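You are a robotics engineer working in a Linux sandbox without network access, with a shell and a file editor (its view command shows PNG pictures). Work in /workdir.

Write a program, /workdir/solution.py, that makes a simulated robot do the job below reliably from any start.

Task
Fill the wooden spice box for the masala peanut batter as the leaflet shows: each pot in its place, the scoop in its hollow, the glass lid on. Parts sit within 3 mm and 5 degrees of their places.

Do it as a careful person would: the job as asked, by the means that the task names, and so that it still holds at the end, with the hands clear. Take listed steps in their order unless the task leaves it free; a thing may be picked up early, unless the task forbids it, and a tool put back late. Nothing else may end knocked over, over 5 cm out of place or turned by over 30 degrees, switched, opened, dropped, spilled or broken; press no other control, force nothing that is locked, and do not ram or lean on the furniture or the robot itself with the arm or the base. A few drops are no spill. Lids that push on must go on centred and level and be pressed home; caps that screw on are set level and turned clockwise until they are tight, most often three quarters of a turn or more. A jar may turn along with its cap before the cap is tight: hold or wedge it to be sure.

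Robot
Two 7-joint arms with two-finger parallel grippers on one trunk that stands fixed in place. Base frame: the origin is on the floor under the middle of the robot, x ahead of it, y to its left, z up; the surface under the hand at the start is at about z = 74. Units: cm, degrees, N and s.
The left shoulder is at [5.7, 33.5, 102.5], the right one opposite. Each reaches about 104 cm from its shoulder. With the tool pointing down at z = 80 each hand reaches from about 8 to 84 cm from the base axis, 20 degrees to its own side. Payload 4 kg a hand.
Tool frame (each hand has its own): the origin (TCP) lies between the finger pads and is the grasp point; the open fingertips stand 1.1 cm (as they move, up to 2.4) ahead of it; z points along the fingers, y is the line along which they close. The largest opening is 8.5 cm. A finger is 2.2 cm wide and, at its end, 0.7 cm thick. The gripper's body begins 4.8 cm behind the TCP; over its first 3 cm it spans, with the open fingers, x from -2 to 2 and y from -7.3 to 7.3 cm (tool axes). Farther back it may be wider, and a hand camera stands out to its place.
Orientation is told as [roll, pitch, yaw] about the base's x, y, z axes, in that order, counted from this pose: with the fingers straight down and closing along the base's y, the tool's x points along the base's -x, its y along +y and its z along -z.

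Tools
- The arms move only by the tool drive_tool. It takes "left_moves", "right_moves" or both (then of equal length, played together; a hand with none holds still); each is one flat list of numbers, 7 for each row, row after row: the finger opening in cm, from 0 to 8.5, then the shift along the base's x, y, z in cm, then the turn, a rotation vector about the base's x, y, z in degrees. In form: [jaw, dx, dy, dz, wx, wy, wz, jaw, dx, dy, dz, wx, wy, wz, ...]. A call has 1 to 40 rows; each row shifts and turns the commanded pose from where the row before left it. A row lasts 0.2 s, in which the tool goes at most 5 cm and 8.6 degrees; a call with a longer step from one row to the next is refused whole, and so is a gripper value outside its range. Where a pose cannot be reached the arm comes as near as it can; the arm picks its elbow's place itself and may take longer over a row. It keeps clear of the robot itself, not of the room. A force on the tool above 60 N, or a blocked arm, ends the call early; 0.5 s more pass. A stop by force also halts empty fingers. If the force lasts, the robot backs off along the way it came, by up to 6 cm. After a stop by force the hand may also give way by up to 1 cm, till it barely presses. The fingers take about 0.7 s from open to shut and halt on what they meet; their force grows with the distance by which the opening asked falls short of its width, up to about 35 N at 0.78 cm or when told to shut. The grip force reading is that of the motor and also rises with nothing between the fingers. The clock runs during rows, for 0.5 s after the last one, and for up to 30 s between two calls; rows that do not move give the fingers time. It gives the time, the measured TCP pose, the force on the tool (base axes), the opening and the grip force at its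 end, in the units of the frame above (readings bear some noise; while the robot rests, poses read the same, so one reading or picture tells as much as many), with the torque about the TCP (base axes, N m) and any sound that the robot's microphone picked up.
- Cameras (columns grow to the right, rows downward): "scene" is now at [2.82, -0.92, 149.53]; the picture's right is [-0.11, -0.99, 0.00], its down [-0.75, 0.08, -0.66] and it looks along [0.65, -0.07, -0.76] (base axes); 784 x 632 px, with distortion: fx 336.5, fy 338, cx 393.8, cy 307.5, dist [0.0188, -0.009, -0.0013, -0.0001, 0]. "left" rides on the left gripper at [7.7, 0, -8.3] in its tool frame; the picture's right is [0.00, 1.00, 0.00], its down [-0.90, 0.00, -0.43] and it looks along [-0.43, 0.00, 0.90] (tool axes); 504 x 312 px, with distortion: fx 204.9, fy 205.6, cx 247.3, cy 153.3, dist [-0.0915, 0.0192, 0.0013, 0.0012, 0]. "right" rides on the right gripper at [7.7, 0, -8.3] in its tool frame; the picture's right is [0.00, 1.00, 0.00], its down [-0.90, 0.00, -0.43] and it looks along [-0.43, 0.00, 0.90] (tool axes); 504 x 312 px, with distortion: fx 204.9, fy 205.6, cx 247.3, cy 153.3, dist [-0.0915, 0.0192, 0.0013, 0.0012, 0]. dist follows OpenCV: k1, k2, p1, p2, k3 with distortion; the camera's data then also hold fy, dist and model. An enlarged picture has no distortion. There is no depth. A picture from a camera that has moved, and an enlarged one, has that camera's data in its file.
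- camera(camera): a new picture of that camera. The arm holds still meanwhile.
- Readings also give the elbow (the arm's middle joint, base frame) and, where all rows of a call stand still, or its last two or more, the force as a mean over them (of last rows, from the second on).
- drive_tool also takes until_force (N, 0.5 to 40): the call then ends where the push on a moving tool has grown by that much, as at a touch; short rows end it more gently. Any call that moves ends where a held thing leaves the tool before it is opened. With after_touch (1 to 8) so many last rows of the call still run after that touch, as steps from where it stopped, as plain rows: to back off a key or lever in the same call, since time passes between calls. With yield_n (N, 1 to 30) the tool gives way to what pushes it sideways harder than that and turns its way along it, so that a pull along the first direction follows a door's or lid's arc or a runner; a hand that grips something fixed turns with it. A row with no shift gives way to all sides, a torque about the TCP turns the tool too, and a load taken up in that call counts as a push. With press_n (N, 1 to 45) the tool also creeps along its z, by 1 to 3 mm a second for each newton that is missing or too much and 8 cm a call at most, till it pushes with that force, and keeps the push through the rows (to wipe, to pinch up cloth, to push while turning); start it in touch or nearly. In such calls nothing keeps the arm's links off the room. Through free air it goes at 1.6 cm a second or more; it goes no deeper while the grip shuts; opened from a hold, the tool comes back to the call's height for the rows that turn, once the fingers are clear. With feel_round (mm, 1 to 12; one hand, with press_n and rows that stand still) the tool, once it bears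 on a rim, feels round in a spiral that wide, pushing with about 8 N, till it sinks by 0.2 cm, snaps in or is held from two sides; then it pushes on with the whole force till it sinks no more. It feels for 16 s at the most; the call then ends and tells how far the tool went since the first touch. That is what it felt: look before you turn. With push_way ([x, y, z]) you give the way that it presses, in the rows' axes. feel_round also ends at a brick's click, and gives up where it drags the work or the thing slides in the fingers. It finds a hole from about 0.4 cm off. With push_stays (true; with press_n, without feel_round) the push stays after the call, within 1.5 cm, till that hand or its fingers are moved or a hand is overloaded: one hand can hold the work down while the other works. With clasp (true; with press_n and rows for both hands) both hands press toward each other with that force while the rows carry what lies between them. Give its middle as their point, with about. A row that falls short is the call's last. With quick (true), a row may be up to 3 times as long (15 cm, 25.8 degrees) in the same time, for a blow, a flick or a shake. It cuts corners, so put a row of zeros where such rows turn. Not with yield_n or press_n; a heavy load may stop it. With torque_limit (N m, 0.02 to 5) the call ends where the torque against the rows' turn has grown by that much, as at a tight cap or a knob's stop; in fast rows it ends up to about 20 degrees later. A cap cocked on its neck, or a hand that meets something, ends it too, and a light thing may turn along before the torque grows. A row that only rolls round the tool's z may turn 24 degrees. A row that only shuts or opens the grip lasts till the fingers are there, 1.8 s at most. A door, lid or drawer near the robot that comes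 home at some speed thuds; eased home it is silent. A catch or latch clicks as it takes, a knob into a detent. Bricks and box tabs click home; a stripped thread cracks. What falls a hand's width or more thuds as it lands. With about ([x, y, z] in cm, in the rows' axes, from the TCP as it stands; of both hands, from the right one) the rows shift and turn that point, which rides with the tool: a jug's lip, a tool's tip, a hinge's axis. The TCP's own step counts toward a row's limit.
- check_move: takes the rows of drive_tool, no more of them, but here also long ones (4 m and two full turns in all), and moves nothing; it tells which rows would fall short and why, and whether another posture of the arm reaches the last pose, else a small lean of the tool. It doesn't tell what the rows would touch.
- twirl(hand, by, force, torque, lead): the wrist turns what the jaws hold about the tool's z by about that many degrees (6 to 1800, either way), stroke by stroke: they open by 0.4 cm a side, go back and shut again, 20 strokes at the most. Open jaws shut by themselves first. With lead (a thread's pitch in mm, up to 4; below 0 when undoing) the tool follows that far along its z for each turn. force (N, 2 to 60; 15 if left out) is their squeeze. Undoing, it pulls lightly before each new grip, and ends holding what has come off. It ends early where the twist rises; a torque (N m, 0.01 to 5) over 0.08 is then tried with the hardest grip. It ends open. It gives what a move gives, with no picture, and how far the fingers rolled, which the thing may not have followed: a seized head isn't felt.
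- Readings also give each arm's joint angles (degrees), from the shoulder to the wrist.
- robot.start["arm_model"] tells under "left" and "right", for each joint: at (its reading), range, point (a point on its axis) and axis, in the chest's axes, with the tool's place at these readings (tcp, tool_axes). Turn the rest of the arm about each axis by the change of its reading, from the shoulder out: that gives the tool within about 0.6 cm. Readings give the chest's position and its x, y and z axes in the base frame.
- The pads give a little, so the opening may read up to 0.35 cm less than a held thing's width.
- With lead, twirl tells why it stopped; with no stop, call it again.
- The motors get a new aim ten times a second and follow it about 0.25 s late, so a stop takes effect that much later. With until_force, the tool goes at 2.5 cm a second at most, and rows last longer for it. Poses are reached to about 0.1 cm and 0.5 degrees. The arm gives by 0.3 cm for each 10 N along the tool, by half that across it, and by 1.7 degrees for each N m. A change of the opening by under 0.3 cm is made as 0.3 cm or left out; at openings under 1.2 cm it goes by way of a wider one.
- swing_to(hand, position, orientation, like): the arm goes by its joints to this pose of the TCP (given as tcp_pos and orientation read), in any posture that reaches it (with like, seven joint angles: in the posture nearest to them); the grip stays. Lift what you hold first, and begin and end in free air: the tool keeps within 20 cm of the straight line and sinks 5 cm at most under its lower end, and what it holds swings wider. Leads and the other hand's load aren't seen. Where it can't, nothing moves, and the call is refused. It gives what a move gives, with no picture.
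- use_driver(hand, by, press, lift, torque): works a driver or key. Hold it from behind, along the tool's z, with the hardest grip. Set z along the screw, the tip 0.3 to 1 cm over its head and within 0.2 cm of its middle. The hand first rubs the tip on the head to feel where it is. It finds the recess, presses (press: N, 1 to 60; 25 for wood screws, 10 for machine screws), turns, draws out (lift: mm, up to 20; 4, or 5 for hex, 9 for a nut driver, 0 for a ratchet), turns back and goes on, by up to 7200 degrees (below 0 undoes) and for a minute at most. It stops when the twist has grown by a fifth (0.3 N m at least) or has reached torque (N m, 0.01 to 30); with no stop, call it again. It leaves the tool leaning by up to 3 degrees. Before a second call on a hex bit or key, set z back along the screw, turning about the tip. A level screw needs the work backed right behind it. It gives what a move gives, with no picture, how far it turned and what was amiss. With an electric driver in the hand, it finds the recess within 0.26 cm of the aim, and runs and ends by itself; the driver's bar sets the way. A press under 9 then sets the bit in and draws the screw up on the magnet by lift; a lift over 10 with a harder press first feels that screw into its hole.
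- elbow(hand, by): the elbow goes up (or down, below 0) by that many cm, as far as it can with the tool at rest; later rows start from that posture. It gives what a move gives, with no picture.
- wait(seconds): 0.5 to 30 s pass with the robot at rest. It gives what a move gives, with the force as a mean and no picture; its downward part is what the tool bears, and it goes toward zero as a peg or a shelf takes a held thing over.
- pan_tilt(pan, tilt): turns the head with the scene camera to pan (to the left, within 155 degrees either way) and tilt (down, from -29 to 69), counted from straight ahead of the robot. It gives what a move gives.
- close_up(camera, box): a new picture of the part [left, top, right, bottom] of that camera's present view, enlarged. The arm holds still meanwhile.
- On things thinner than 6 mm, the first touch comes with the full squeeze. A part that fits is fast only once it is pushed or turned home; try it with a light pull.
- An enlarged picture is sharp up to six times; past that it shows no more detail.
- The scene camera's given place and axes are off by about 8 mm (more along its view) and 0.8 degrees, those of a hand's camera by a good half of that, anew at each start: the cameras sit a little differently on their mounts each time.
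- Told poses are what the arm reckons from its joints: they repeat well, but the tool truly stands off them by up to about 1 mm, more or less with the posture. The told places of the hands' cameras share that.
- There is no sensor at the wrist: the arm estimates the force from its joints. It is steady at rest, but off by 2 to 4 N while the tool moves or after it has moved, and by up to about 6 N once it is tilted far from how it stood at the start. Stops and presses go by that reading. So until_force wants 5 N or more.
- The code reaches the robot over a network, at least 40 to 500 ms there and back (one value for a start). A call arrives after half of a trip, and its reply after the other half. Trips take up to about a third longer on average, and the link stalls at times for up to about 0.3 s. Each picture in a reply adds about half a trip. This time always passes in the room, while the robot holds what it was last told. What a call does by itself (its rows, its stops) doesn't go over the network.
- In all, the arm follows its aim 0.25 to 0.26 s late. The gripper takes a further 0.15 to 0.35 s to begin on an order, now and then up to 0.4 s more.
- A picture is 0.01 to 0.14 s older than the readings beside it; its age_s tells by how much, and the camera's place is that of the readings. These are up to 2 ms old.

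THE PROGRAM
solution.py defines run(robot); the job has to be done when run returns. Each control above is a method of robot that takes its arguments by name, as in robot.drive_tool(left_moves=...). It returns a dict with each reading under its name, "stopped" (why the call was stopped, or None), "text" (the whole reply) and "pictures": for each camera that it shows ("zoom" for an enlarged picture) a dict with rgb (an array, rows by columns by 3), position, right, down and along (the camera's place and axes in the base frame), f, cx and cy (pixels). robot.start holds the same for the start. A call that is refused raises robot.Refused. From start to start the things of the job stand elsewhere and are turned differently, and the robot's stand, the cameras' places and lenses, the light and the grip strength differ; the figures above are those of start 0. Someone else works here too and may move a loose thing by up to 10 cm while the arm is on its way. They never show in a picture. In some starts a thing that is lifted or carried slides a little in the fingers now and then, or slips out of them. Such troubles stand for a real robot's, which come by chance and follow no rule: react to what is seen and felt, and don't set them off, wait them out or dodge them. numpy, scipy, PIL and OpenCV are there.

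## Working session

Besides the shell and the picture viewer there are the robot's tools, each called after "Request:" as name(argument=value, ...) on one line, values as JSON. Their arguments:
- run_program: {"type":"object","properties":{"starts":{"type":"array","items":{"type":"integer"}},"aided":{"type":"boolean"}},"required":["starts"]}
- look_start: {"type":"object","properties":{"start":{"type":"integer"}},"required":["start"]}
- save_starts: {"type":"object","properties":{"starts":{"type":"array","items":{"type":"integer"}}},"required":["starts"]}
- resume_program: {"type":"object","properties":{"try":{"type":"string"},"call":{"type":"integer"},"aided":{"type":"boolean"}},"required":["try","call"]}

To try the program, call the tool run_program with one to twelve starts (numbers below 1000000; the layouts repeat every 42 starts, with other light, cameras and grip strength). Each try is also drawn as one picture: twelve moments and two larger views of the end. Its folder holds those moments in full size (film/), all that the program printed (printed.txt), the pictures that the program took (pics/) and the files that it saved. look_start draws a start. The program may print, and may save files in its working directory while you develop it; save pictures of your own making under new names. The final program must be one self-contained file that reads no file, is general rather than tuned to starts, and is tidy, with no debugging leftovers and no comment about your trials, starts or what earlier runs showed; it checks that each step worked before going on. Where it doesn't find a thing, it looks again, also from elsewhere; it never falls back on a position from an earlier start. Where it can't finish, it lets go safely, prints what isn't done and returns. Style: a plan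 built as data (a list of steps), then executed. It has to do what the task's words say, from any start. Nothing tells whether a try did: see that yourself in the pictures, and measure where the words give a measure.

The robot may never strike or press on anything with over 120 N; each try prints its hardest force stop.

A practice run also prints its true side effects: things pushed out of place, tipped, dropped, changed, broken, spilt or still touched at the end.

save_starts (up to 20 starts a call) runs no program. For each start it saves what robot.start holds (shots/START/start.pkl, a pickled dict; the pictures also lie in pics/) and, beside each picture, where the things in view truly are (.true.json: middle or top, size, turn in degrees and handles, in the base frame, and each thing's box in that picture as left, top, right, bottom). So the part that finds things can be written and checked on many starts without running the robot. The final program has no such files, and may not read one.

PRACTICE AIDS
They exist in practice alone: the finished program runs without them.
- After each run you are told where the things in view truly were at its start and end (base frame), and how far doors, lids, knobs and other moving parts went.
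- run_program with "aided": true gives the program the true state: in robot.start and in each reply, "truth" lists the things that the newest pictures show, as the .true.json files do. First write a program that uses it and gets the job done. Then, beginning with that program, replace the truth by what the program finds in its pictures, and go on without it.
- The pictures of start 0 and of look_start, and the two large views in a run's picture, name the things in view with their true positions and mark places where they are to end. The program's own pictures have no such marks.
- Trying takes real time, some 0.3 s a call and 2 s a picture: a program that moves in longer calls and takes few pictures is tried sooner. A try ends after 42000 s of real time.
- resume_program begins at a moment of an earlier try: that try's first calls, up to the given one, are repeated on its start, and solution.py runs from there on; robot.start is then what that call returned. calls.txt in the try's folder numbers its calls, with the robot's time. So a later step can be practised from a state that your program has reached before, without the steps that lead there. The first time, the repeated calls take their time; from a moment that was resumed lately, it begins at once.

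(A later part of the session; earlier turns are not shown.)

View /workdir/pics/m1.png

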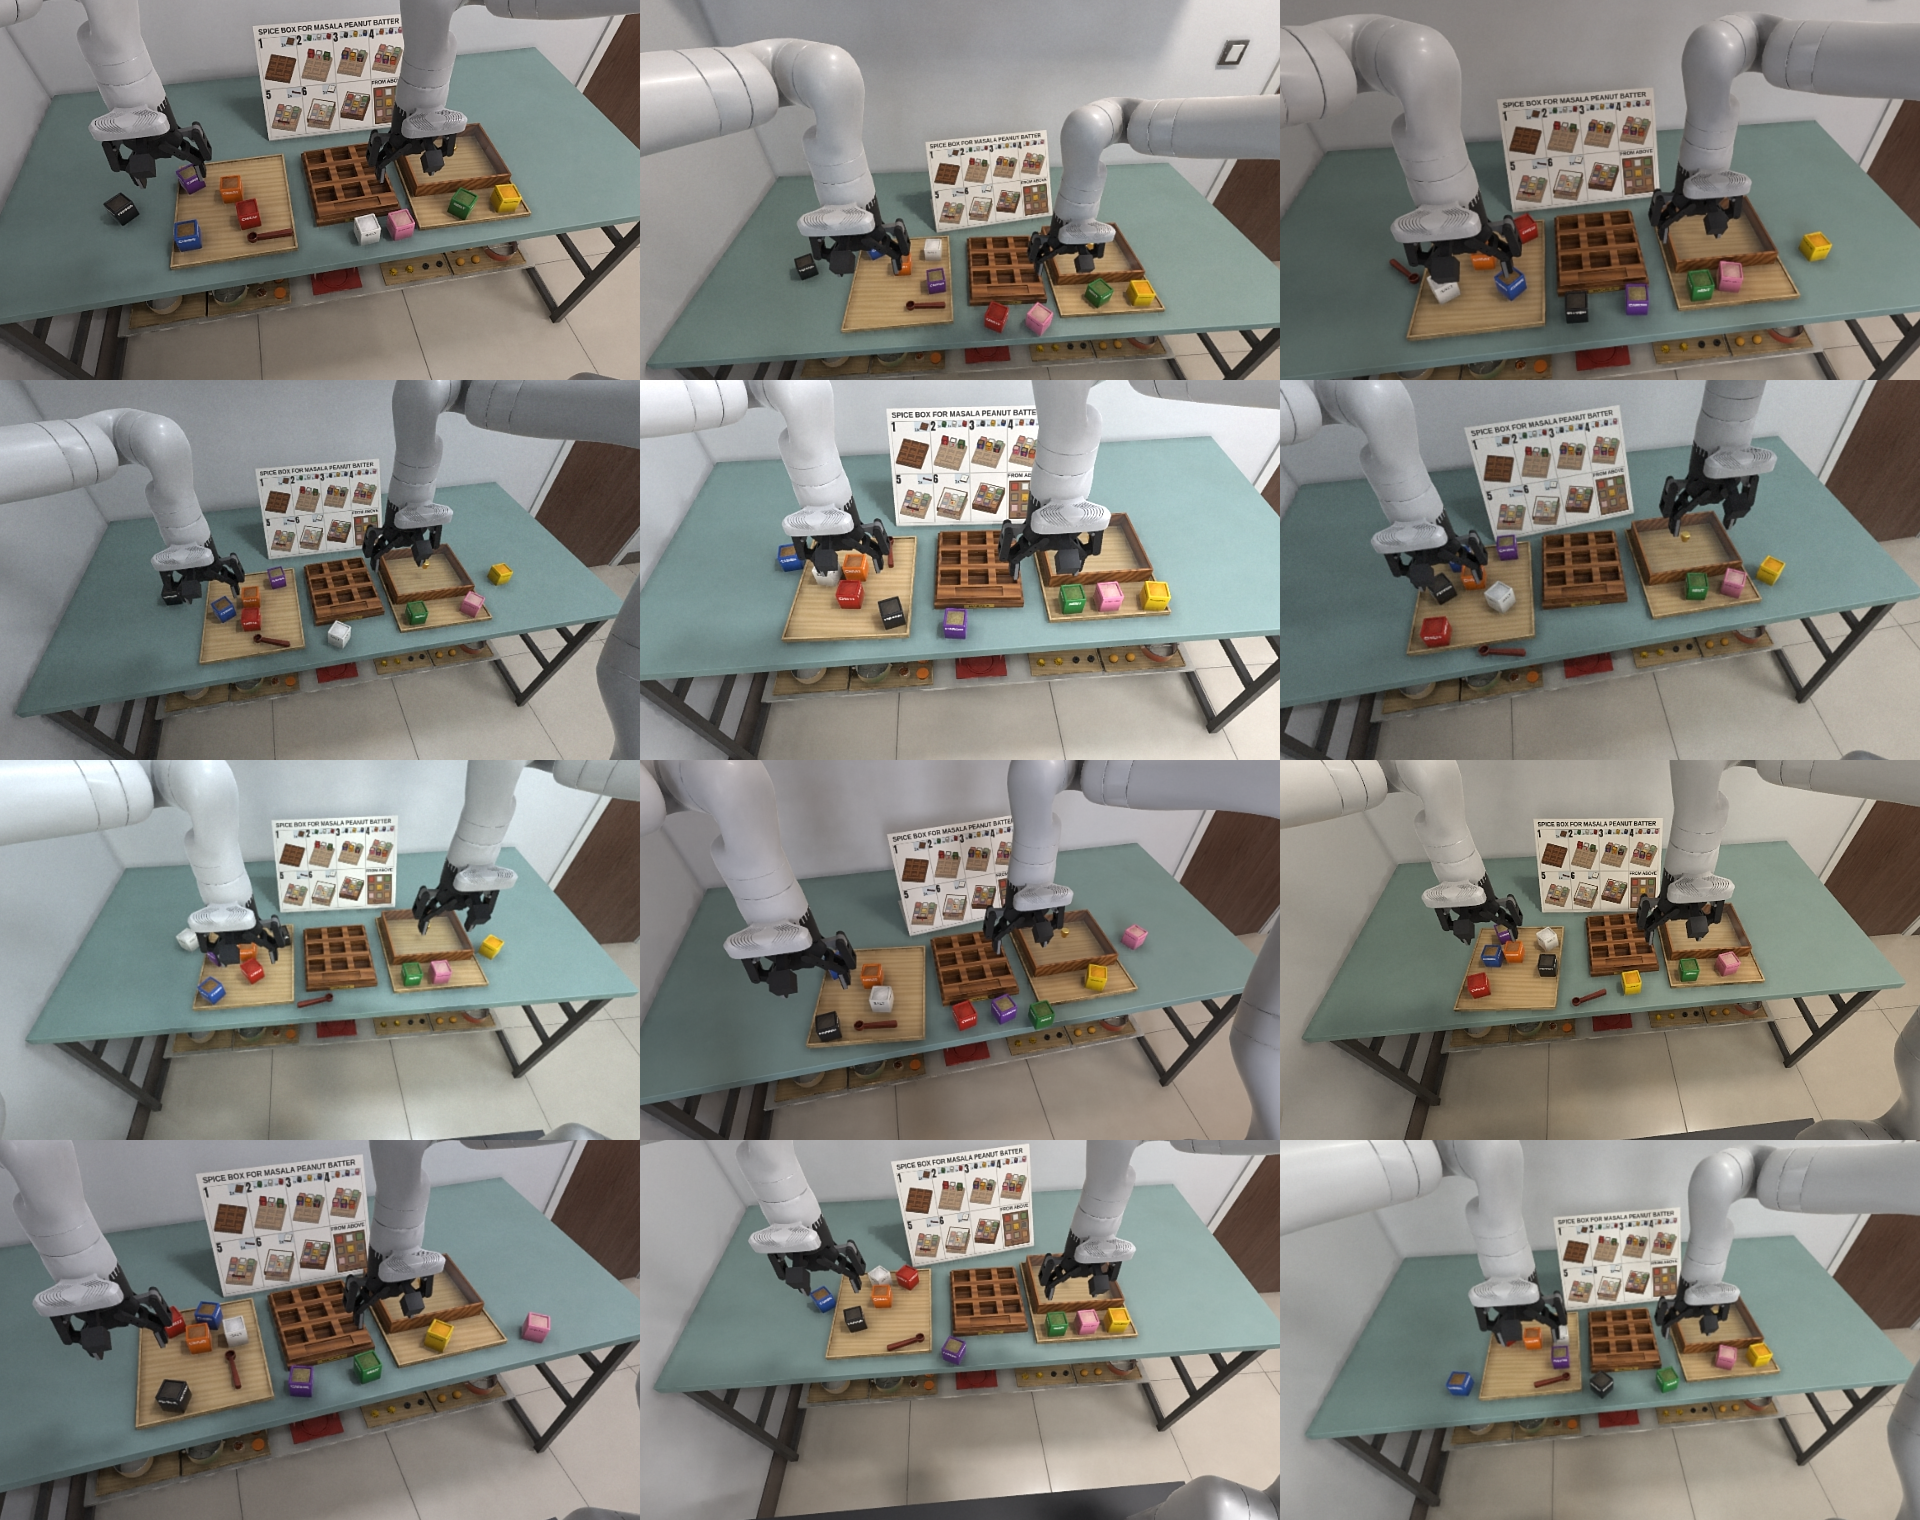

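```bash
cd /workdir; mkdir -p dev; cat > dev/base.py <<'EOF'
import numpy as np, cv2, pickle, time
from scipy.spatial.transform import Rotation as Rot
R0=np.diag([-1.,1.,-1.])
def rot_of(o): return Rot.from_euler('xyz',o,degrees=True).as_matrix()@R0
class B:
    def __init__(s,robot):
        s.r=robot; s.last=robot.start; s.n=0
        s.pos={h:np.array(s.last[h+'_tcp_pos']) for h in('left','right')}
        s.rot={h:rot_of(s.last[h+'_orientation']) for h in('left','right')}
        s.jaw={h:8.5 for h in('left','right')}
    def go(s,h,p,o=None,jaw=None,step=4.,**kw):
        p=np.array(p,float); R=s.rot[h] if o is None else rot_of(o)
        if jaw is not None: s.jaw[h]=jaw
        d=p-s.pos[h]; w=Rot.from_matrix(R@s.rot[h].T).as_rotvec(degrees=True)
        n=int(max(1,np.ceil(np.linalg.norm(d)/step),np.ceil(np.linalg.norm(w)/8)))
        rows=[[s.jaw[h],*(d/n),*(w/n)]]*n
        for i in range(0,n,40):
            s.last=s.r.drive_tool(**{h+'_moves':[float(x) for r in rows[i:i+40] for x in r]},**kw)
        s.pos[h]=p; s.rot[h]=R
        print(h,'->',p,o,'got',s.last[h+'_tcp_pos'],s.last[h+'_orientation'],s.last['stopped'],s.last[h+'_joint angles'],list(s.last.get('pictures',{})),s.last['clock'])
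        return s.last
    def save(s,name,rep):
        pickle.dump(rep,open(name+'.pkl','wb'))
        for c,p in rep['pictures'].items():
            cv2.imwrite(f'{name}_{c}.png',p['rgb'][:,:,::-1])
def proj(p,X):
    X=np.atleast_2d(X)-p['position']
    x=X@p['right']/(X@p['along']); y=X@p['down']/(X@p['along'])
    if 'dist' in p:
        k1,k2,p1,p2,k3=p['dist']; r2=x*x+y*y; k=1+k1*r2+k2*r2*r2
        x,y=x*k+2*p1*x*y+p2*(r2+2*x*x),y*k+p1*(r2+2*y*y)+2*p2*x*y
    return np.stack([p['f']*x+p['cx'],p.get('fy',p['f'])*y+p['cy']],-1)
EOF
cat dev/base.py > solution.py; cat >> solution.py <<'EOF'
def run(robot):
    b=B(robot)
    T={t['name']:t for t in robot.start['truth']} if isinstance(robot.start['truth'],list) else {t['name']:t for t in robot.start['truth']['things']}
    print(robot.start['truth'])
    b.go('left',[40,50,108]); r=b.go('right',[40,-50,108])
    print(r['text'])
    r=robot.camera(camera='scene'); b.save('a_scene',r)
    print(r['text'])
    r=robot.close_up(camera='scene',box=[290,140,450,270]); b.save('a_leaf',r)
    print(r['text'], {k:v for k,v in r['pictures']['zoom'].items() if k!='rgb'}, r['pictures']['zoom']['rgb'].shape)
    r=robot.close_up(camera='scene',box=[345,250,455,365]); b.save('a_box',r)
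    r=robot.close_up(camera='scene',box=[425,235,555,350]); b.save('a_lid',r)
    r=robot.close_up(camera='scene',box=[200,260,355,380]); b.save('a_tray',r)
    bx=T['wooden spice box']['centre']
    b.go('right',[bx[0]-4,bx[1],98],[0,0,0])
    r=robot.camera(camera='right'); b.save('b_box',r)
    r=robot.close_up(camera='right',box=[130,30,374,250]); b.save('b_boxz',r)
    print(r['text'], {k:v for k,v in r['pictures']['zoom'].items() if k!='rgb'}, r['pictures']['zoom']['rgb'].shape)
    b.go('right',[bx[0]-2,bx[1],98],[0,-35,0])
    r=robot.camera(camera='right'); b.save('c_leaf',r)
    r=robot.close_up(camera='right',box=[100,20,404,290]); b.save('c_leafz',r)
    b.go('right',[bx[0]-8,bx[1],88],[0,0,0])
    r=robot.camera(camera='right'); b.save('d_box',r)
    r=robot.close_up(camera='right',box=[100,20,404,250]); b.save('d_boxz',r)
    l=T['glass lid']['centre']
    b.go('right',[l[0]-4,l[1],98],[0,0,0])
    r=robot.camera(camera='right'); b.save('e_lid',r)
    r=robot.close_up(camera='right',box=[130,30,374,250]); b.save('e_lidz',r)
    l=T['wooden scoop']['centre']
    b.go('left',[l[0],l[1],88],[0,0,0])
    r=robot.camera(camera='left'); b.save('f_scoop',r)
    r=robot.close_up(camera='left',box=[150,50,350,200]); b.save('f_scoopz',r)
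EOF
```

```text
(no output)
```

Request:
run_program(starts=[0], aided=true)

```text
start 0: the program ran to its end; ended at 20 s after 22 calls; force stops 0; side effects: none; picture: runs/004_start0/film.png
truly, at the start (base frame, cm): wooden spice box middle [72.3, -8.9, 75.6], turned -90.0 degrees; red chilli pot middle [73.0, 40.6, 76.5], turned 91.0 degrees; white salt pot middle [73.2, 13.0, 77.3], turned 78.0 degrees; green mint pot middle [54.6, -4.9, 76.5], turned 18.0 degrees; blue cumin pot middle [79.5, 23.5, 77.3], turned 31.0 degrees; yellow turmeric pot middle [65.7, -60.5, 76.5], turned -165.0 degrees; black pepper pot middle [67.5, 27.8, 77.3], turned -49.0 degrees; pink rock salt pot middle [53.0, -13.5, 76.5], turned 96.0 degrees; purple carom pot middle [65.0, 11.3, 77.3], turned -46.0 degrees; orange chaat pot middle [70.4, 19.7, 77.3], turned -92.0 degrees; wooden scoop middle [57.8, 21.5, 75.6], turned -80.0 degrees; glass lid middle [74.1, -36.0, 78.0], turned 0.0 degrees; spice tray middle [67.4, 19.7, 74.7], turned -90.0 degrees; lid tray middle [69.7, -36.0, 74.7], turned -90.0 degrees
truly, at the end (base frame, cm): wooden spice box middle [72.3, -8.9, 75.6], turned -90.0 degrees; red chilli pot middle [73.0, 40.6, 76.5], turned 91.0 degrees; white salt pot middle [73.2, 13.0, 77.3], turned 78.0 degrees; green mint pot middle [54.6, -4.9, 76.5], turned 18.0 degrees; blue cumin pot middle [79.5, 23.5, 77.3], turned 31.0 degrees; yellow turmeric pot middle [65.7, -60.5, 76.5], turned -165.0 degrees; black pepper pot middle [67.5, 27.8, 77.3], turned -49.0 degrees; pink rock salt pot middle [53.0, -13.5, 76.5], turned 96.0 degrees; purple carom pot middle [65.0, 11.3, 77.3], turned -46.0 degrees; orange chaat pot middle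 [70.4, 19.7, 77.3], turned -92.0 degrees; wooden scoop middle [57.8, 21.5, 75.6], turned -80.0 degrees; glass lid middle [74.1, -36.0, 78.0], turned 0.0 degrees; spice tray middle [67.4, 19.7, 74.7], turned -90.0 degrees; lid tray middle [69.7, -36.0, 74.7], turned -90.0 degrees
: 0, 'foot_top_z': [74.0, 75.4]}, {'name': 'lid tray', 'centre': [69.7, -36.0, 74.7], 'size': [28.0, 32.0, 1.4], 'yaw': -90.0, 'tilt': 0, 'foot_top_z': [74.0, 75.4]}]
left -> [ 40.  50. 108.] None got [40.07, 49.89, 108.0] [0.1, 0.0, 0.0] None [-78.9, 29.5, -83.8, 88.1, 29.4, 88.6, 175.2] [] 2.6
right -> [ 40. -50. 108.] None got [40.03, -50.03, 108.0] [0.1, -0.2, -0.1] None [-79.4, 29.7, -84.1, 88.1, 29.5, 88.6, 175.3] [] 5.4
clock: 5.4
left_tcp_pos: [40.05, 49.94, 108.04]
left_orientation: [0.0, 0.0, 0.1]
left_force: [-0.6, -0.3, -3.5]
left_moment: [0.09, -0.19, 0.03]
left_gripper_width: 8.52
left_gripper_force: 0.0
left_joint angles: [-79.0, 29.6, -83.8, 88.0, 29.4, 88.7, 175.3]
left_elbow: [8.78, 53.0, 139.4]
right_tcp_pos: [40.03, -50.03, 108.0]
right_orientation: [0.1, -0.2, -0.1]
right_force: [0.3, 1.6, -0.6]
right_moment: [-0.2, 0.22, -0.04]
right_gripper_width: 8.52
right_gripper_force: 0.0
right_joint angles: [-79.4, 29.7, -84.1, 88.1, 29.5, 88.6, 175.3]
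right_elbow: [8.7, -53.19, 139.3]
right joints allow a turn about the tool's z of: [360.0, -30.0]
chest position: [-0.0, 0.02, 102.47]
chest axes: [[1.0, -0.0001, 0.0], [0.0001, 1.0, 0.0], [0.0, 0.0, 1.0]]
head pan, tilt: [-6.3, 49.0]
taken
4.91 times; it has an f, cx and cy of its own {'position': array([  2.82,  -0.92, 149.53]), 'right': array([-0.1089, -0.9941,  0.    ]), 'down': array([-0.7506,  0.0822, -0.6556]), 'along': array([ 0.6517, -0.0714, -0.7551]), 'f': 1651.9, 'cx': 508.5, 'cy': 816.2, 'age_s': 0.104} (636, 784, 3)
right -> [68.3 -8.9 98. ] [0, 0, 0] got [68.4, -8.92, 98.0] [0.0, 0.1, -0.1] None [13.0, 63.5, -55.0, 22.5, 48.6, 102.5, 148.2] [] 9.7
1.34 times; it has an f, cx and cy of its own {'position': array([ 60.65,  -8.87, 106.34]), 'right': array([ 1.9e-03,  1.0e+00, -4.0e-04]), 'down': array([ 0.9028, -0.0016,  0.43  ]), 'along': array([ 0.43  , -0.0012, -0.9029]), 'f': 275.2, 'cx': 245.4, 'cy': 176.5, 'age_s': 0.107} (313, 504, 3)
right -> [70.3 -8.9 98. ] [0, -35, 0] got [70.33, -8.92, 97.95] [-0.2, -34.9, 0.0] None [1.1, 44.6, -50.0, 79.3, 68.9, 54.8, 110.5] [] 11.8
right -> [64.3 -8.9 88. ] [0, 0, 0] got [64.36, -8.89, 88.04] [0.1, -0.1, 0.0] None [3.5, 61.9, -54.9, 54.3, 46.7, 82.1, 134.4] [] 13.7
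right -> [ 70.1 -36.   98. ] [0, 0, 0] got [70.13, -36.16, 97.96] [0.2, 0.0, 0.1] None [-16.8, 58.9, -56.2, 37.4, 45.6, 96.9, 166.3] [] 16.3
left -> [57.8 21.5 88. ] [0, 0, 0] got [57.79, 21.56, 88.11] [0.0, 0.0, 0.1] None [-17.3, 52.9, -59.8, 81.5, 46.5, 72.1, 133.3] [] 20.0
```

```bash
cd /workdir; ls runs/004_start0 runs/004_start0/*/; cat runs/004_start0/calls.txt
```

```text
runs/004_start0:
a_box.pkl
a_box_zoom.png
a_leaf.pkl
a_leaf_zoom.png
a_lid.pkl
a_lid_zoom.png
a_scene.pkl
a_scene_scene.png
a_tray.pkl
a_tray_zoom.png
b_box.pkl
b_box_right.png
b_boxz.pkl
b_boxz_zoom.png
c_leaf.pkl
c_leaf_right.png
c_leafz.pkl
c_leafz_zoom.png
calls.txt
d_box.pkl
d_box_right.png
d_boxz.pkl
d_boxz_zoom.png
e_lid.pkl
e_lid_right.png
e_lidz.pkl
e_lidz_zoom.png
f_scoop.pkl
f_scoop_left.png
f_scoopz.pkl
f_scoopz_zoom.png
film
film.png
pics
printed.txt
solution.py

runs/004_start0/film/:
00_0s.png
01_0s.png
02_5s.png
03_5s.png
04_6s.png
05_6s.png
06_12s.png
07_12s.png
08_20s.png
09_20s.png
10_20s.png
11_20s.png

runs/004_start0/pics/:
000_left.json
000_left.png
000_right.json
000_right.png
000_scene.json
000_scene.png
004_scene.json
004_scene.png
005_zoom.json
005_zoom.png
006_zoom.json
006_zoom.png
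007_zoom.json
007_zoom.png
008_zoom.json
008_zoom.png
010_right.json
010_right.png
011_zoom.json
011_zoom.png
014_right.json
014_right.png
015_zoom.json
015_zoom.png
017_right.json
017_right.png
018_zoom.json
018_zoom.png
020_right.json
020_right.png
021_zoom.json
021_zoom.png
024_left.json
024_left.png
025_zoom.json
025_zoom.png
1 2.6 s drive_tool
2 5.4 s drive_tool
3 5.5 s camera
4 5.7 s close_up
5 5.9 s close_up
6 6.1 s close_up
7 6.3 s close_up
8 9.7 s drive_tool
9 9.8 s camera
10 10.0 s close_up
11 11.8 s drive_tool
12 11.9 s camera
13 12.0 s close_up
14 13.7 s drive_tool
15 13.8 s camera
16 14.0 s close_up
17 16.3 s drive_tool
18 16.4 s camera
19 16.6 s close_up
20 20.0 s drive_tool
21 20.1 s camera
22 20.3 s close_up
```

View /workdir/runs/004_start0/film.png

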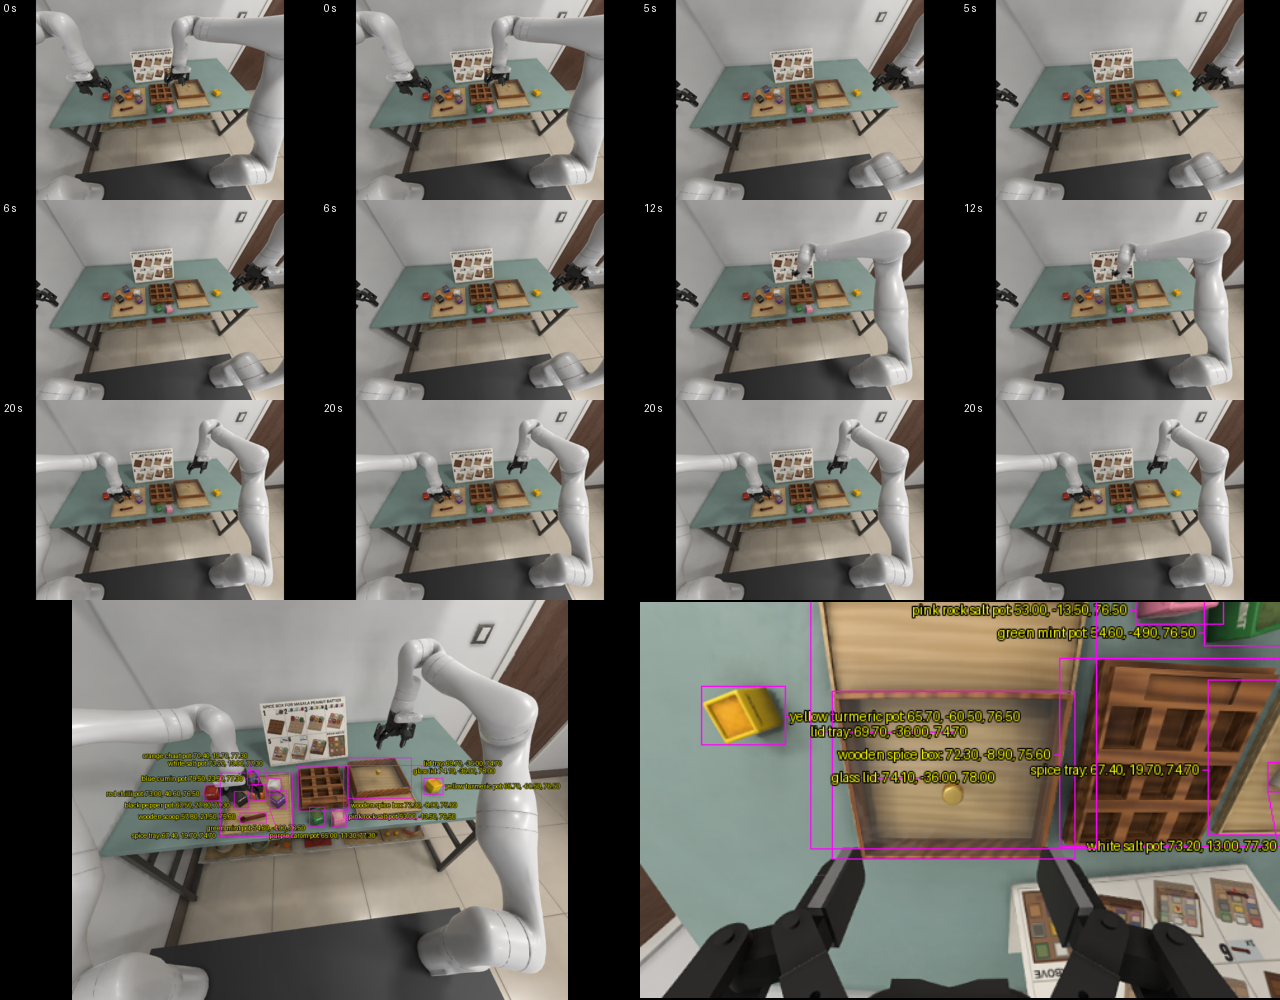

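View /workdir/runs/004_start0/a_leaf_zoom.png

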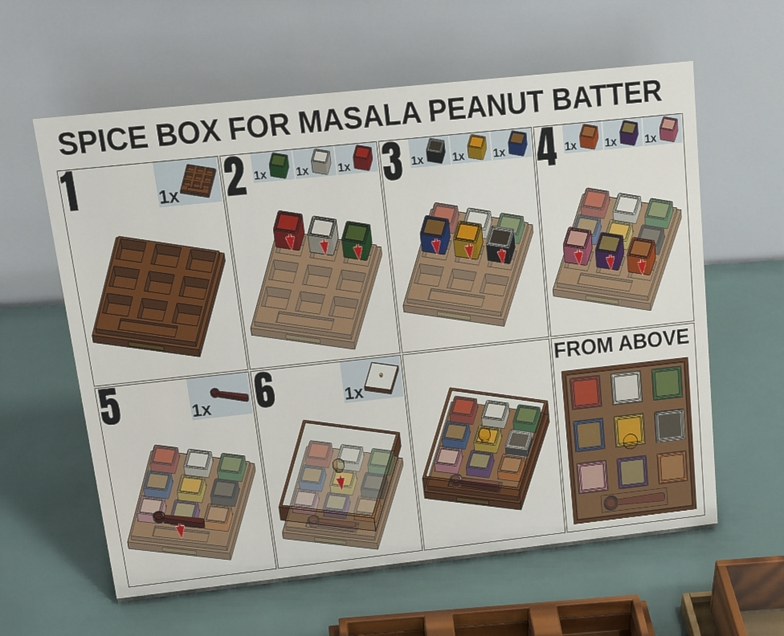

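View /workdir/runs/004_start0/a_box_zoom.png

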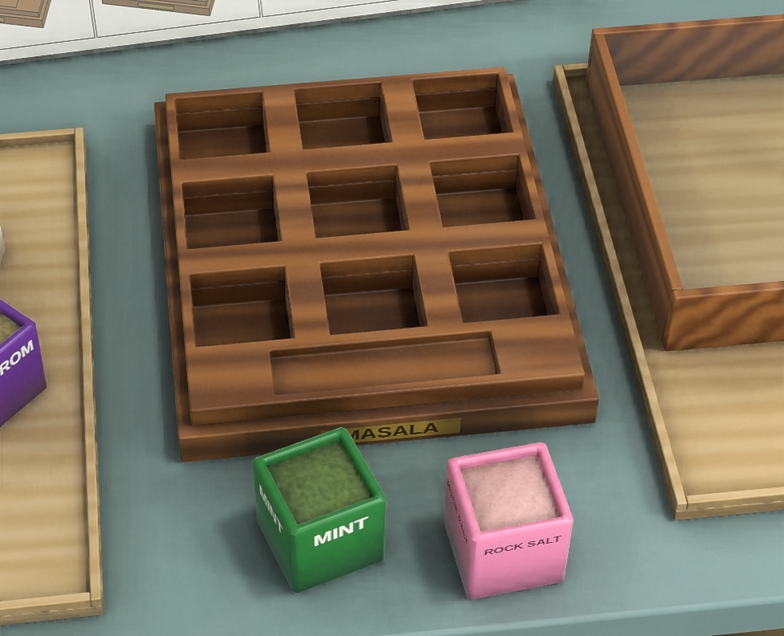

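View /workdir/runs/004_start0/a_lid_zoom.png

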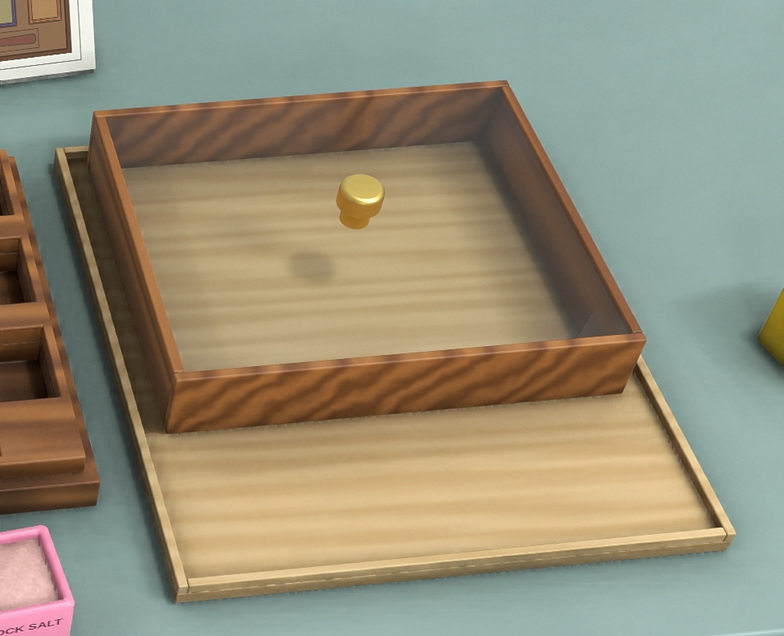

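View /workdir/runs/004_start0/a_tray_zoom.png

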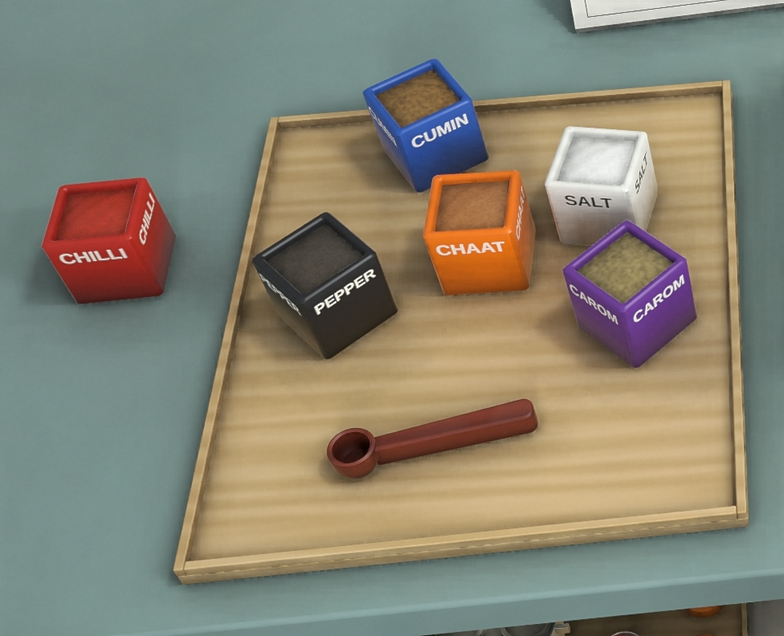

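```bash
cd /workdir/runs/004_start0; python3 -c "
import cv2,numpy as np
n=['b_box_right','b_boxz_zoom','c_leaf_right','c_leafz_zoom','d_box_right','d_boxz_zoom','e_lidz_zoom','f_scoop_left','f_scoopz_zoom']
ims=[cv2.imread(x+'.png') for x in n]
print([i.shape for i in ims])
o=np.zeros((320*3,504*3,3),np.uint8)
for i,m in enumerate(ims): o[i//3*320:i//3*320+m.shape[0],i%3*504:i%3*504+m.shape[1]]=m
cv2.imwrite('/workdir/pics/m2.png',o)"
```

```text
[(312, 504, 3), (313, 504, 3), (312, 504, 3), (313, 504, 3), (312, 504, 3), (313, 504, 3), (313, 504, 3), (312, 504, 3), (313, 504, 3)]
```

View /workdir/pics/m2.png

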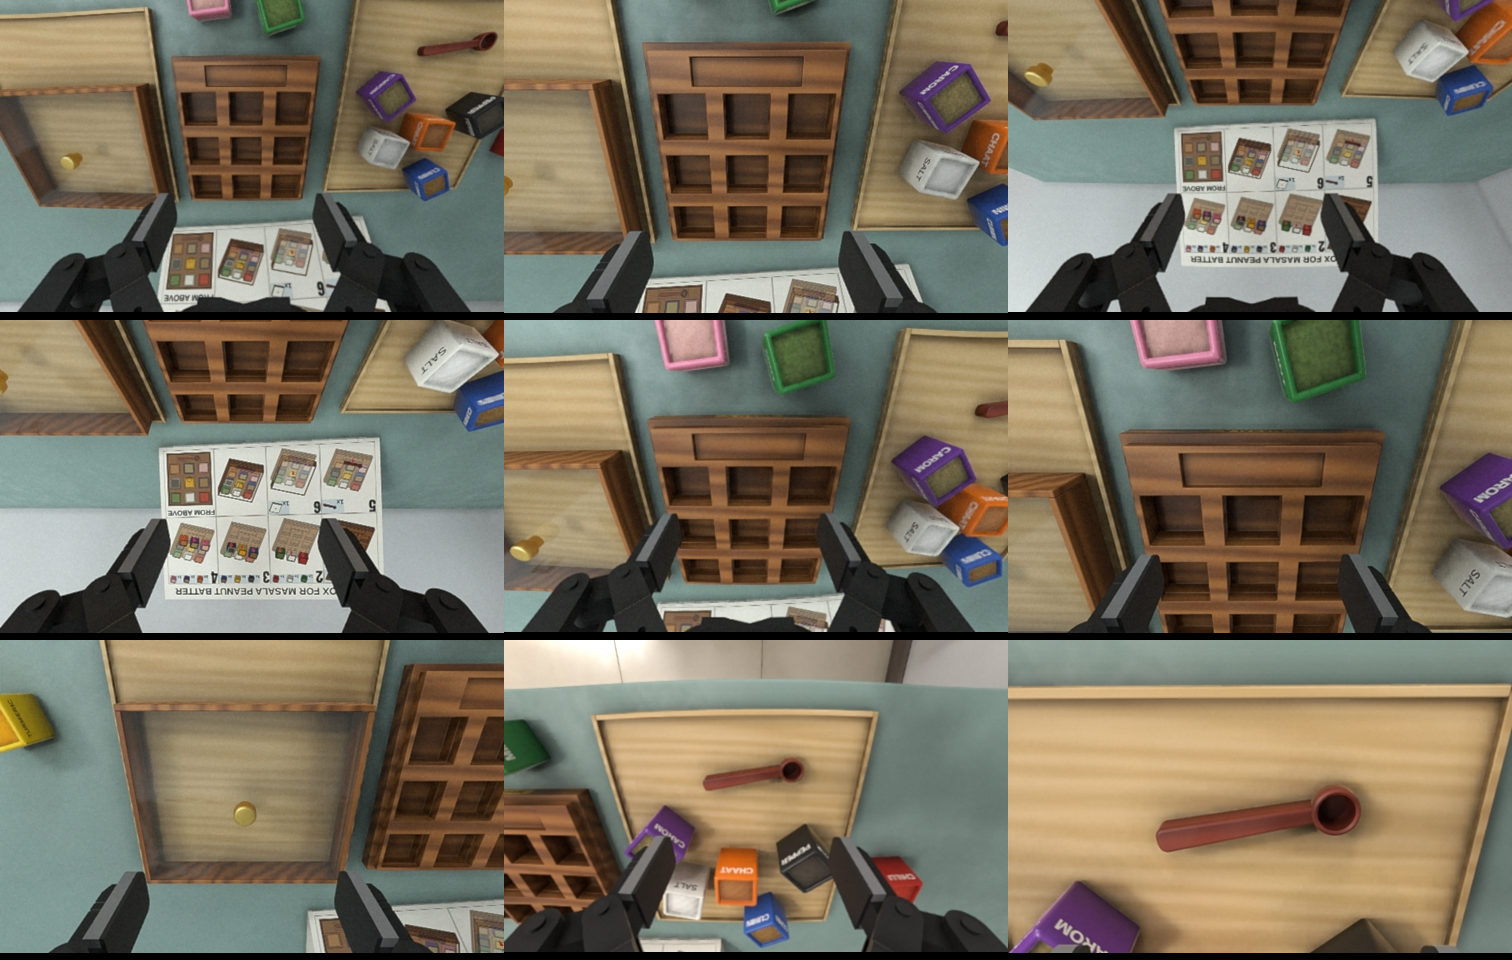

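```bash
cd /workdir; cat > dev/base.py <<'EOF'
import numpy as np, cv2, pickle, time
from scipy.spatial.transform import Rotation as Rot
R0=np.diag([-1.,1.,-1.])
def rot_of(o): return Rot.from_euler('xyz',o,degrees=True).as_matrix()@R0
def tool_rot(head,tilt):
    h,t=np.radians([head,tilt])
    x=np.array([np.cos(t)*np.cos(h),np.cos(t)*np.sin(h),np.sin(t)]); z=np.array([np.sin(t)*np.cos(h),np.sin(t)*np.sin(h),-np.cos(t)])
    return np.stack([x,np.cross(z,x),z],1)
CAM=np.array([7.7,0,-8.3])
class B:
    def __init__(s,robot):
        s.r=robot; s.last=robot.start; s.n=0
        s.pos={h:np.array(s.last[h+'_tcp_pos']) for h in('left','right')}
        s.rot={h:rot_of(s.last[h+'_orientation']) for h in('left','right')}
        s.ht={'left':np.array([-180.,0]),'right':np.array([180.,0])}
        s.jaw={h:8.5 for h in('left','right')}
    def go(s,h,p,ht=None,jaw=None,step=4.,hold=1,**kw):
        p=np.array(p,float); ht=s.ht[h] if ht is None else np.array(ht,float)
        if jaw is not None: s.jaw[h]=jaw
        d=p-s.pos[h]
        n=int(max(1,np.ceil(np.linalg.norm(d)/step),np.ceil(np.linalg.norm(ht-s.ht[h])/8)))
        rows=[]; R=s.rot[h]
        for i in range(1,n+1):
            R2=tool_rot(*(s.ht[h]+(ht-s.ht[h])*i/n))
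            rows.append([s.jaw[h],*(d/n),*Rot.from_matrix(R2@R.T).as_rotvec(degrees=True)]); R=R2
        rows+=[[s.jaw[h],0,0,0,0,0,0]]*hold
        for i in range(0,len(rows),40):
            s.last=s.r.drive_tool(**{h+'_moves':[float(x) for r in rows[i:i+40] for x in r]},**kw)
        s.pos[h]=p; s.rot[h]=R; s.ht[h]=ht
        print(h,'->',p.round(2),ht,'got',s.last[h+'_tcp_pos'],s.last[h+'_orientation'],s.last['stopped'],s.last[h+'_joint angles'],s.last[h+'_force'],s.last[h+'_gripper_width'],s.last['clock'])
        return s.last
    def aim(s,h,target,dist,head,tilt,**kw):
        R=tool_rot(head,tilt); along=R@np.array([-0.43,0,0.903])
        return s.go(h,np.array(target)-dist*along-R@CAM,(head,tilt),**kw)
    def save(s,name,rep):
        pickle.dump(rep,open(name+'.pkl','wb'))
        for c,p in rep['pictures'].items():
            cv2.imwrite(f'{name}_{c}.png',p['rgb'][:,:,::-1])
    def shot(s,name,h,target=None,z=3):
        r=s.r.camera(camera=h); s.save(name,r)
        if target is not None:
            for i,t in enumerate(np.atleast_2d(target)):
                u,v=proj(r['pictures'][h],t)[0]; w,hh=252/z,156/z
                u=np.clip(u,w,504-w); v=np.clip(v,hh,312-hh)
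                s.save(name+'z%d'%i,s.r.close_up(camera=h,box=[float(x) for x in (u-w,v-hh,u+w,v+hh)]))
def proj(p,X):
    X=np.atleast_2d(X)-p['position']
    x=X@p['right']/(X@p['along']); y=X@p['down']/(X@p['along'])
    if 'dist' in p:
        k1,k2,p1,p2,k3=p['dist']; r2=x*x+y*y; k=1+k1*r2+k2*r2*r2
        x,y=x*k+2*p1*x*y+p2*(r2+2*x*x),y*k+p1*(r2+2*y*y)+2*p2*x*y
    return np.stack([p['f']*x+p['cx'],p.get('fy',p['f'])*y+p['cy']],-1)
EOF
cat dev/base.py > solution.py; cat >> solution.py <<'EOF'
def run(robot):
    b=B(robot)
    T={t['name']:t for t in robot.start['truth']}
    b.go('left',[48,45,105],(0,25)); b.go('right',[48,-40,105],(0,25))
    b.save('scene',robot.camera(camera='scene'))
    bx=np.array(T['wooden spice box']['centre'])+[0,0,1.6]
    P=lambda dx,dy,dz=0: bx+[dx,dy,dz]
    b.aim('right',P(-3,0),27,0,25); b.shot('b0','right',[P(0,0)],1.5)
    b.aim('right',P(-4,0),19,0,25); b.shot('b1','right',[P(-4,0),P(-9,7),P(-9,-7)],3)
    b.aim('right',P(0,0),22,0,55); b.shot('b2','right',[P(2,0),P(-9,7),P(-9,-7),P(9,7),P(9,-7)],3.5)
    b.aim('right',P(0,-2),24,60,45); b.shot('b3','right',[P(2,0),P(-9,-7),P(9,-7)],3)
    b.aim('right',P(-2,-2),26,90,30); b.shot('b4','right',[P(0,0)],1.5)
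    b.aim('right',P(-4,-4),26,-30,30); b.shot('b5','right',[P(0,0)],1.5)
    l=np.array(T['glass lid']['centre'])
    b.aim('right',l+[-2,0,0],25,0,25); b.shot('l0','right',[l+[0,0,3],l+[-10,12,1],l+[10,-12,1]],4)
    b.aim('right',l,22,0,70); b.shot('l1','right',[l+[0,0,2],l+[-10,12,0],l+[10,-12,0]],4)
    b.aim('right',l,24,50,50); b.shot('l2','right',[l+[0,0,2],l+[-10,-12,0]],4)
    b.go('right',[48,-45,105],(0,25))
    l=np.array(T['wooden scoop']['centre'])
    b.aim('left',l,19,0,25); b.shot('s0','left',[l],3.5)
    b.aim('left',l+[0,0,3],20,0,65); b.shot('s1','left',[l],3.5)
    b.aim('left',l+[0,0,3],20,-70,55); b.shot('s2','left',[l],3.5)
    l=np.array(T['red chilli pot']['centre'])
    b.aim('left',l,22,0,30); b.shot('p0','left',[l],3.5)
    b.go('left',b.pos['left'],jaw=4.8,hold=4); b.shot('p1','left')
    b.go('left',b.pos['left'],jaw=0,hold=4); b.shot('p2','left')
    print(robot.check_move(left_moves=[0,20,0,0,0,0,0, 0,0,-40,0,0,0,0]))
    print(robot.check_move(left_moves=[0,-20,0,0,0,0,0]))
EOF
```

```text
(no output)
```

Request:
run_program(starts=[0], aided=true)

```text
start 0: the program ran to its end; ended at 59 s after 62 calls; force stops 0; side effects: none; picture: runs/005_start0/film.png
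truly, at the start (base frame, cm): wooden spice box middle [72.3, -8.9, 75.6], turned -90.0 degrees; red chilli pot middle [73.0, 40.6, 76.5], turned 91.0 degrees; white salt pot middle [73.2, 13.0, 77.3], turned 78.0 degrees; green mint pot middle [54.6, -4.9, 76.5], turned 18.0 degrees; blue cumin pot middle [79.5, 23.5, 77.3], turned 31.0 degrees; yellow turmeric pot middle [65.7, -60.5, 76.5], turned -165.0 degrees; black pepper pot middle [67.5, 27.8, 77.3], turned -49.0 degrees; pink rock salt pot middle [53.0, -13.5, 76.5], turned 96.0 degrees; purple carom pot middle [65.0, 11.3, 77.3], turned -46.0 degrees; orange chaat pot middle [70.4, 19.7, 77.3], turned -92.0 degrees; wooden scoop middle [57.8, 21.5, 75.6], turned -80.0 degrees; glass lid middle [74.1, -36.0, 78.0], turned 0.0 degrees; spice tray middle [67.4, 19.7, 74.7], turned -90.0 degrees; lid tray middle [69.7, -36.0, 74.7], turned -90.0 degrees
truly, at the end (base frame, cm): wooden spice box middle [72.3, -8.9, 75.6], turned -90.0 degrees; red chilli pot middle [73.0, 40.6, 76.5], turned 91.0 degrees; white salt pot middle [73.2, 13.0, 77.3], turned 78.0 degrees; green mint pot middle [54.6, -4.9, 76.5], turned 18.0 degrees; blue cumin pot middle [79.5, 23.5, 77.3], turned 31.0 degrees; yellow turmeric pot middle [65.7, -60.5, 76.5], turned -165.0 degrees; black pepper pot middle [67.5, 27.8, 77.3], turned -49.0 degrees; pink rock salt pot middle [53.0, -13.5, 76.5], turned 96.0 degrees; purple carom pot middle [65.0, 11.3, 77.3], turned -46.0 degrees; orange chaat pot middle [70.4, 19.7, 77.3], turned -92.0 degrees; wooden scoop middle [57.8, 21.5, 75.6], turned -80.0 degrees; glass lid middle [74.1, -36.0, 78.0], turned 0.0 degrees; spice tray middle [67.4, 19.7, 74.7], turned -90.0 degrees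; lid tray middle [69.7, -36.0, 74.7], turned -90.0 degrees
 2.4, 1.6], 'yaw': -80.0, 'tilt': 0, 'foot_top_z': [74.8, 76.4]}, {'name': 'glass lid', 'centre': [74.1, -36.0, 78.0], 'size': [21.0, 24.6, 6.5], 'yaw': 0.0, 'tilt': 0, 'foot_top_z': [74.8, 81.3]}, {'name': 'spice tray', 'centre': [67.4, 19.7, 74.7], 'size': [28.0, 32.0, 1.4], 'yaw': -90.0, 'tilt': 0, 'foot_top_z': [74.0, 75.4]}, {'name': 'lid tray', 'centre': [69.7, -36.0, 74.7], 'size': [28.0, 32.0, 1.4], 'yaw': -90.0, 'tilt': 0, 'foot_top_z': [74.0, 75.4]}], 'pictures': {}}
{'stopped': None, 'text': 'every row is in reach', 'every row is in reach': '', 'truth': [{'name': 'wooden spice box', 'centre': [72.3, -8.9, 75.6], 'size': [21.0, 24.6, 3.2], 'yaw': -90.0, 'tilt': 0, 'foot_top_z': [74.0, 77.2]}, {'name': 'red chilli pot', 'centre': [73.0, 40.6, 76.5], 'size': [4.8, 4.8, 5.0], 'yaw': 91.0, 'tilt': 0, 'foot_top_z': [74.0, 79.0]}, {'name': 'white salt pot', 'centre': [73.2, 13.0, 77.3], 'size': [4.8, 4.8, 5.0], 'yaw': 78.0, 'tilt': 0, 'foot_top_z': [74.8, 79.8]}, {'name': 'green mint pot', 'centre': [54.6, -4.9, 76.5], 'size': [4.8, 4.8, 5.0], 'yaw': 18.0, 'tilt': 0, 'foot_top_z': [74.0, 79.0]}, {'name': 'blue cumin pot', 'centre': [79.5, 23.5, 77.3], 'size': [4.8, 4.8, 5.0], 'yaw': 31.0, 'tilt': 0, 'foot_top_z': [74.8, 79.8]}, {'name': 'yellow turmeric pot', 'centre': [65.7, -60.5, 76.5], 'size': [4.8, 4.8, 5.0], 'yaw': -165.0, 'tilt': 0, 'foot_top_z': [74.0, 79.0]}, {'name': 'black pepper pot', 'centre': [67.5, 27.8, 77.3], 'size': [4.8, 4.8, 5.0], 'yaw': -49.0, 'tilt': 0, 'foot_top_z': [74.8, 79.8]}, {'name': 'pink rock salt pot', 'centre': [53.0, -13.5, 76.5], 'size': [4.8, 4.8, 5.0], 'yaw': 96.0, 'tilt': 0, 'foot_top_z': [74.0, 79.0]}, {'name': 'purple carom pot', 'centre': [65.0, 11.3, 77.3], 'size': [4.8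, 4.8, 5.0], 'yaw': -46.0, 'tilt': 0, 'foot_top_z': [74.8, 79.8]}, {'name': 'orange chaat pot', 'centre': [70.4, 19.7, 77.3], 'size': [4.8, 4.8, 5.0], 'yaw': -92.0, 'tilt': 0, 'foot_top_z': [74.8, 79.8]}, {'name': 'wooden scoop', 'centre': [57.8, 21.5, 75.6], 'size': [10.4, 2.4, 1.6], 'yaw': -80.0, 'tilt': 0, 'foot_top_z': [74.8, 76.4]}, {'name': 'glass lid', 'centre': [74.1, -36.0, 78.0], 'size': [21.0, 24.6, 6.5], 'yaw': 0.0, 'tilt': 0, 'foot_top_z': [74.8, 81.3]}, {'name': 'spice tray', 'centre': [67.4, 19.7, 74.7], 'size': [28.0, 32.0, 1.4], 'yaw': -90.0, 'tilt': 0, 'foot_top_z': [74.0, 75.4]}, {'name': 'lid tray', 'centre': [69.7, -36.0, 74.7], 'size': [28.0, 32.0, 1.4], 'yaw': -90.0, 'tilt': 0, 'foot_top_z': [74.0, 75.4]}], 'pictures': {}}
```

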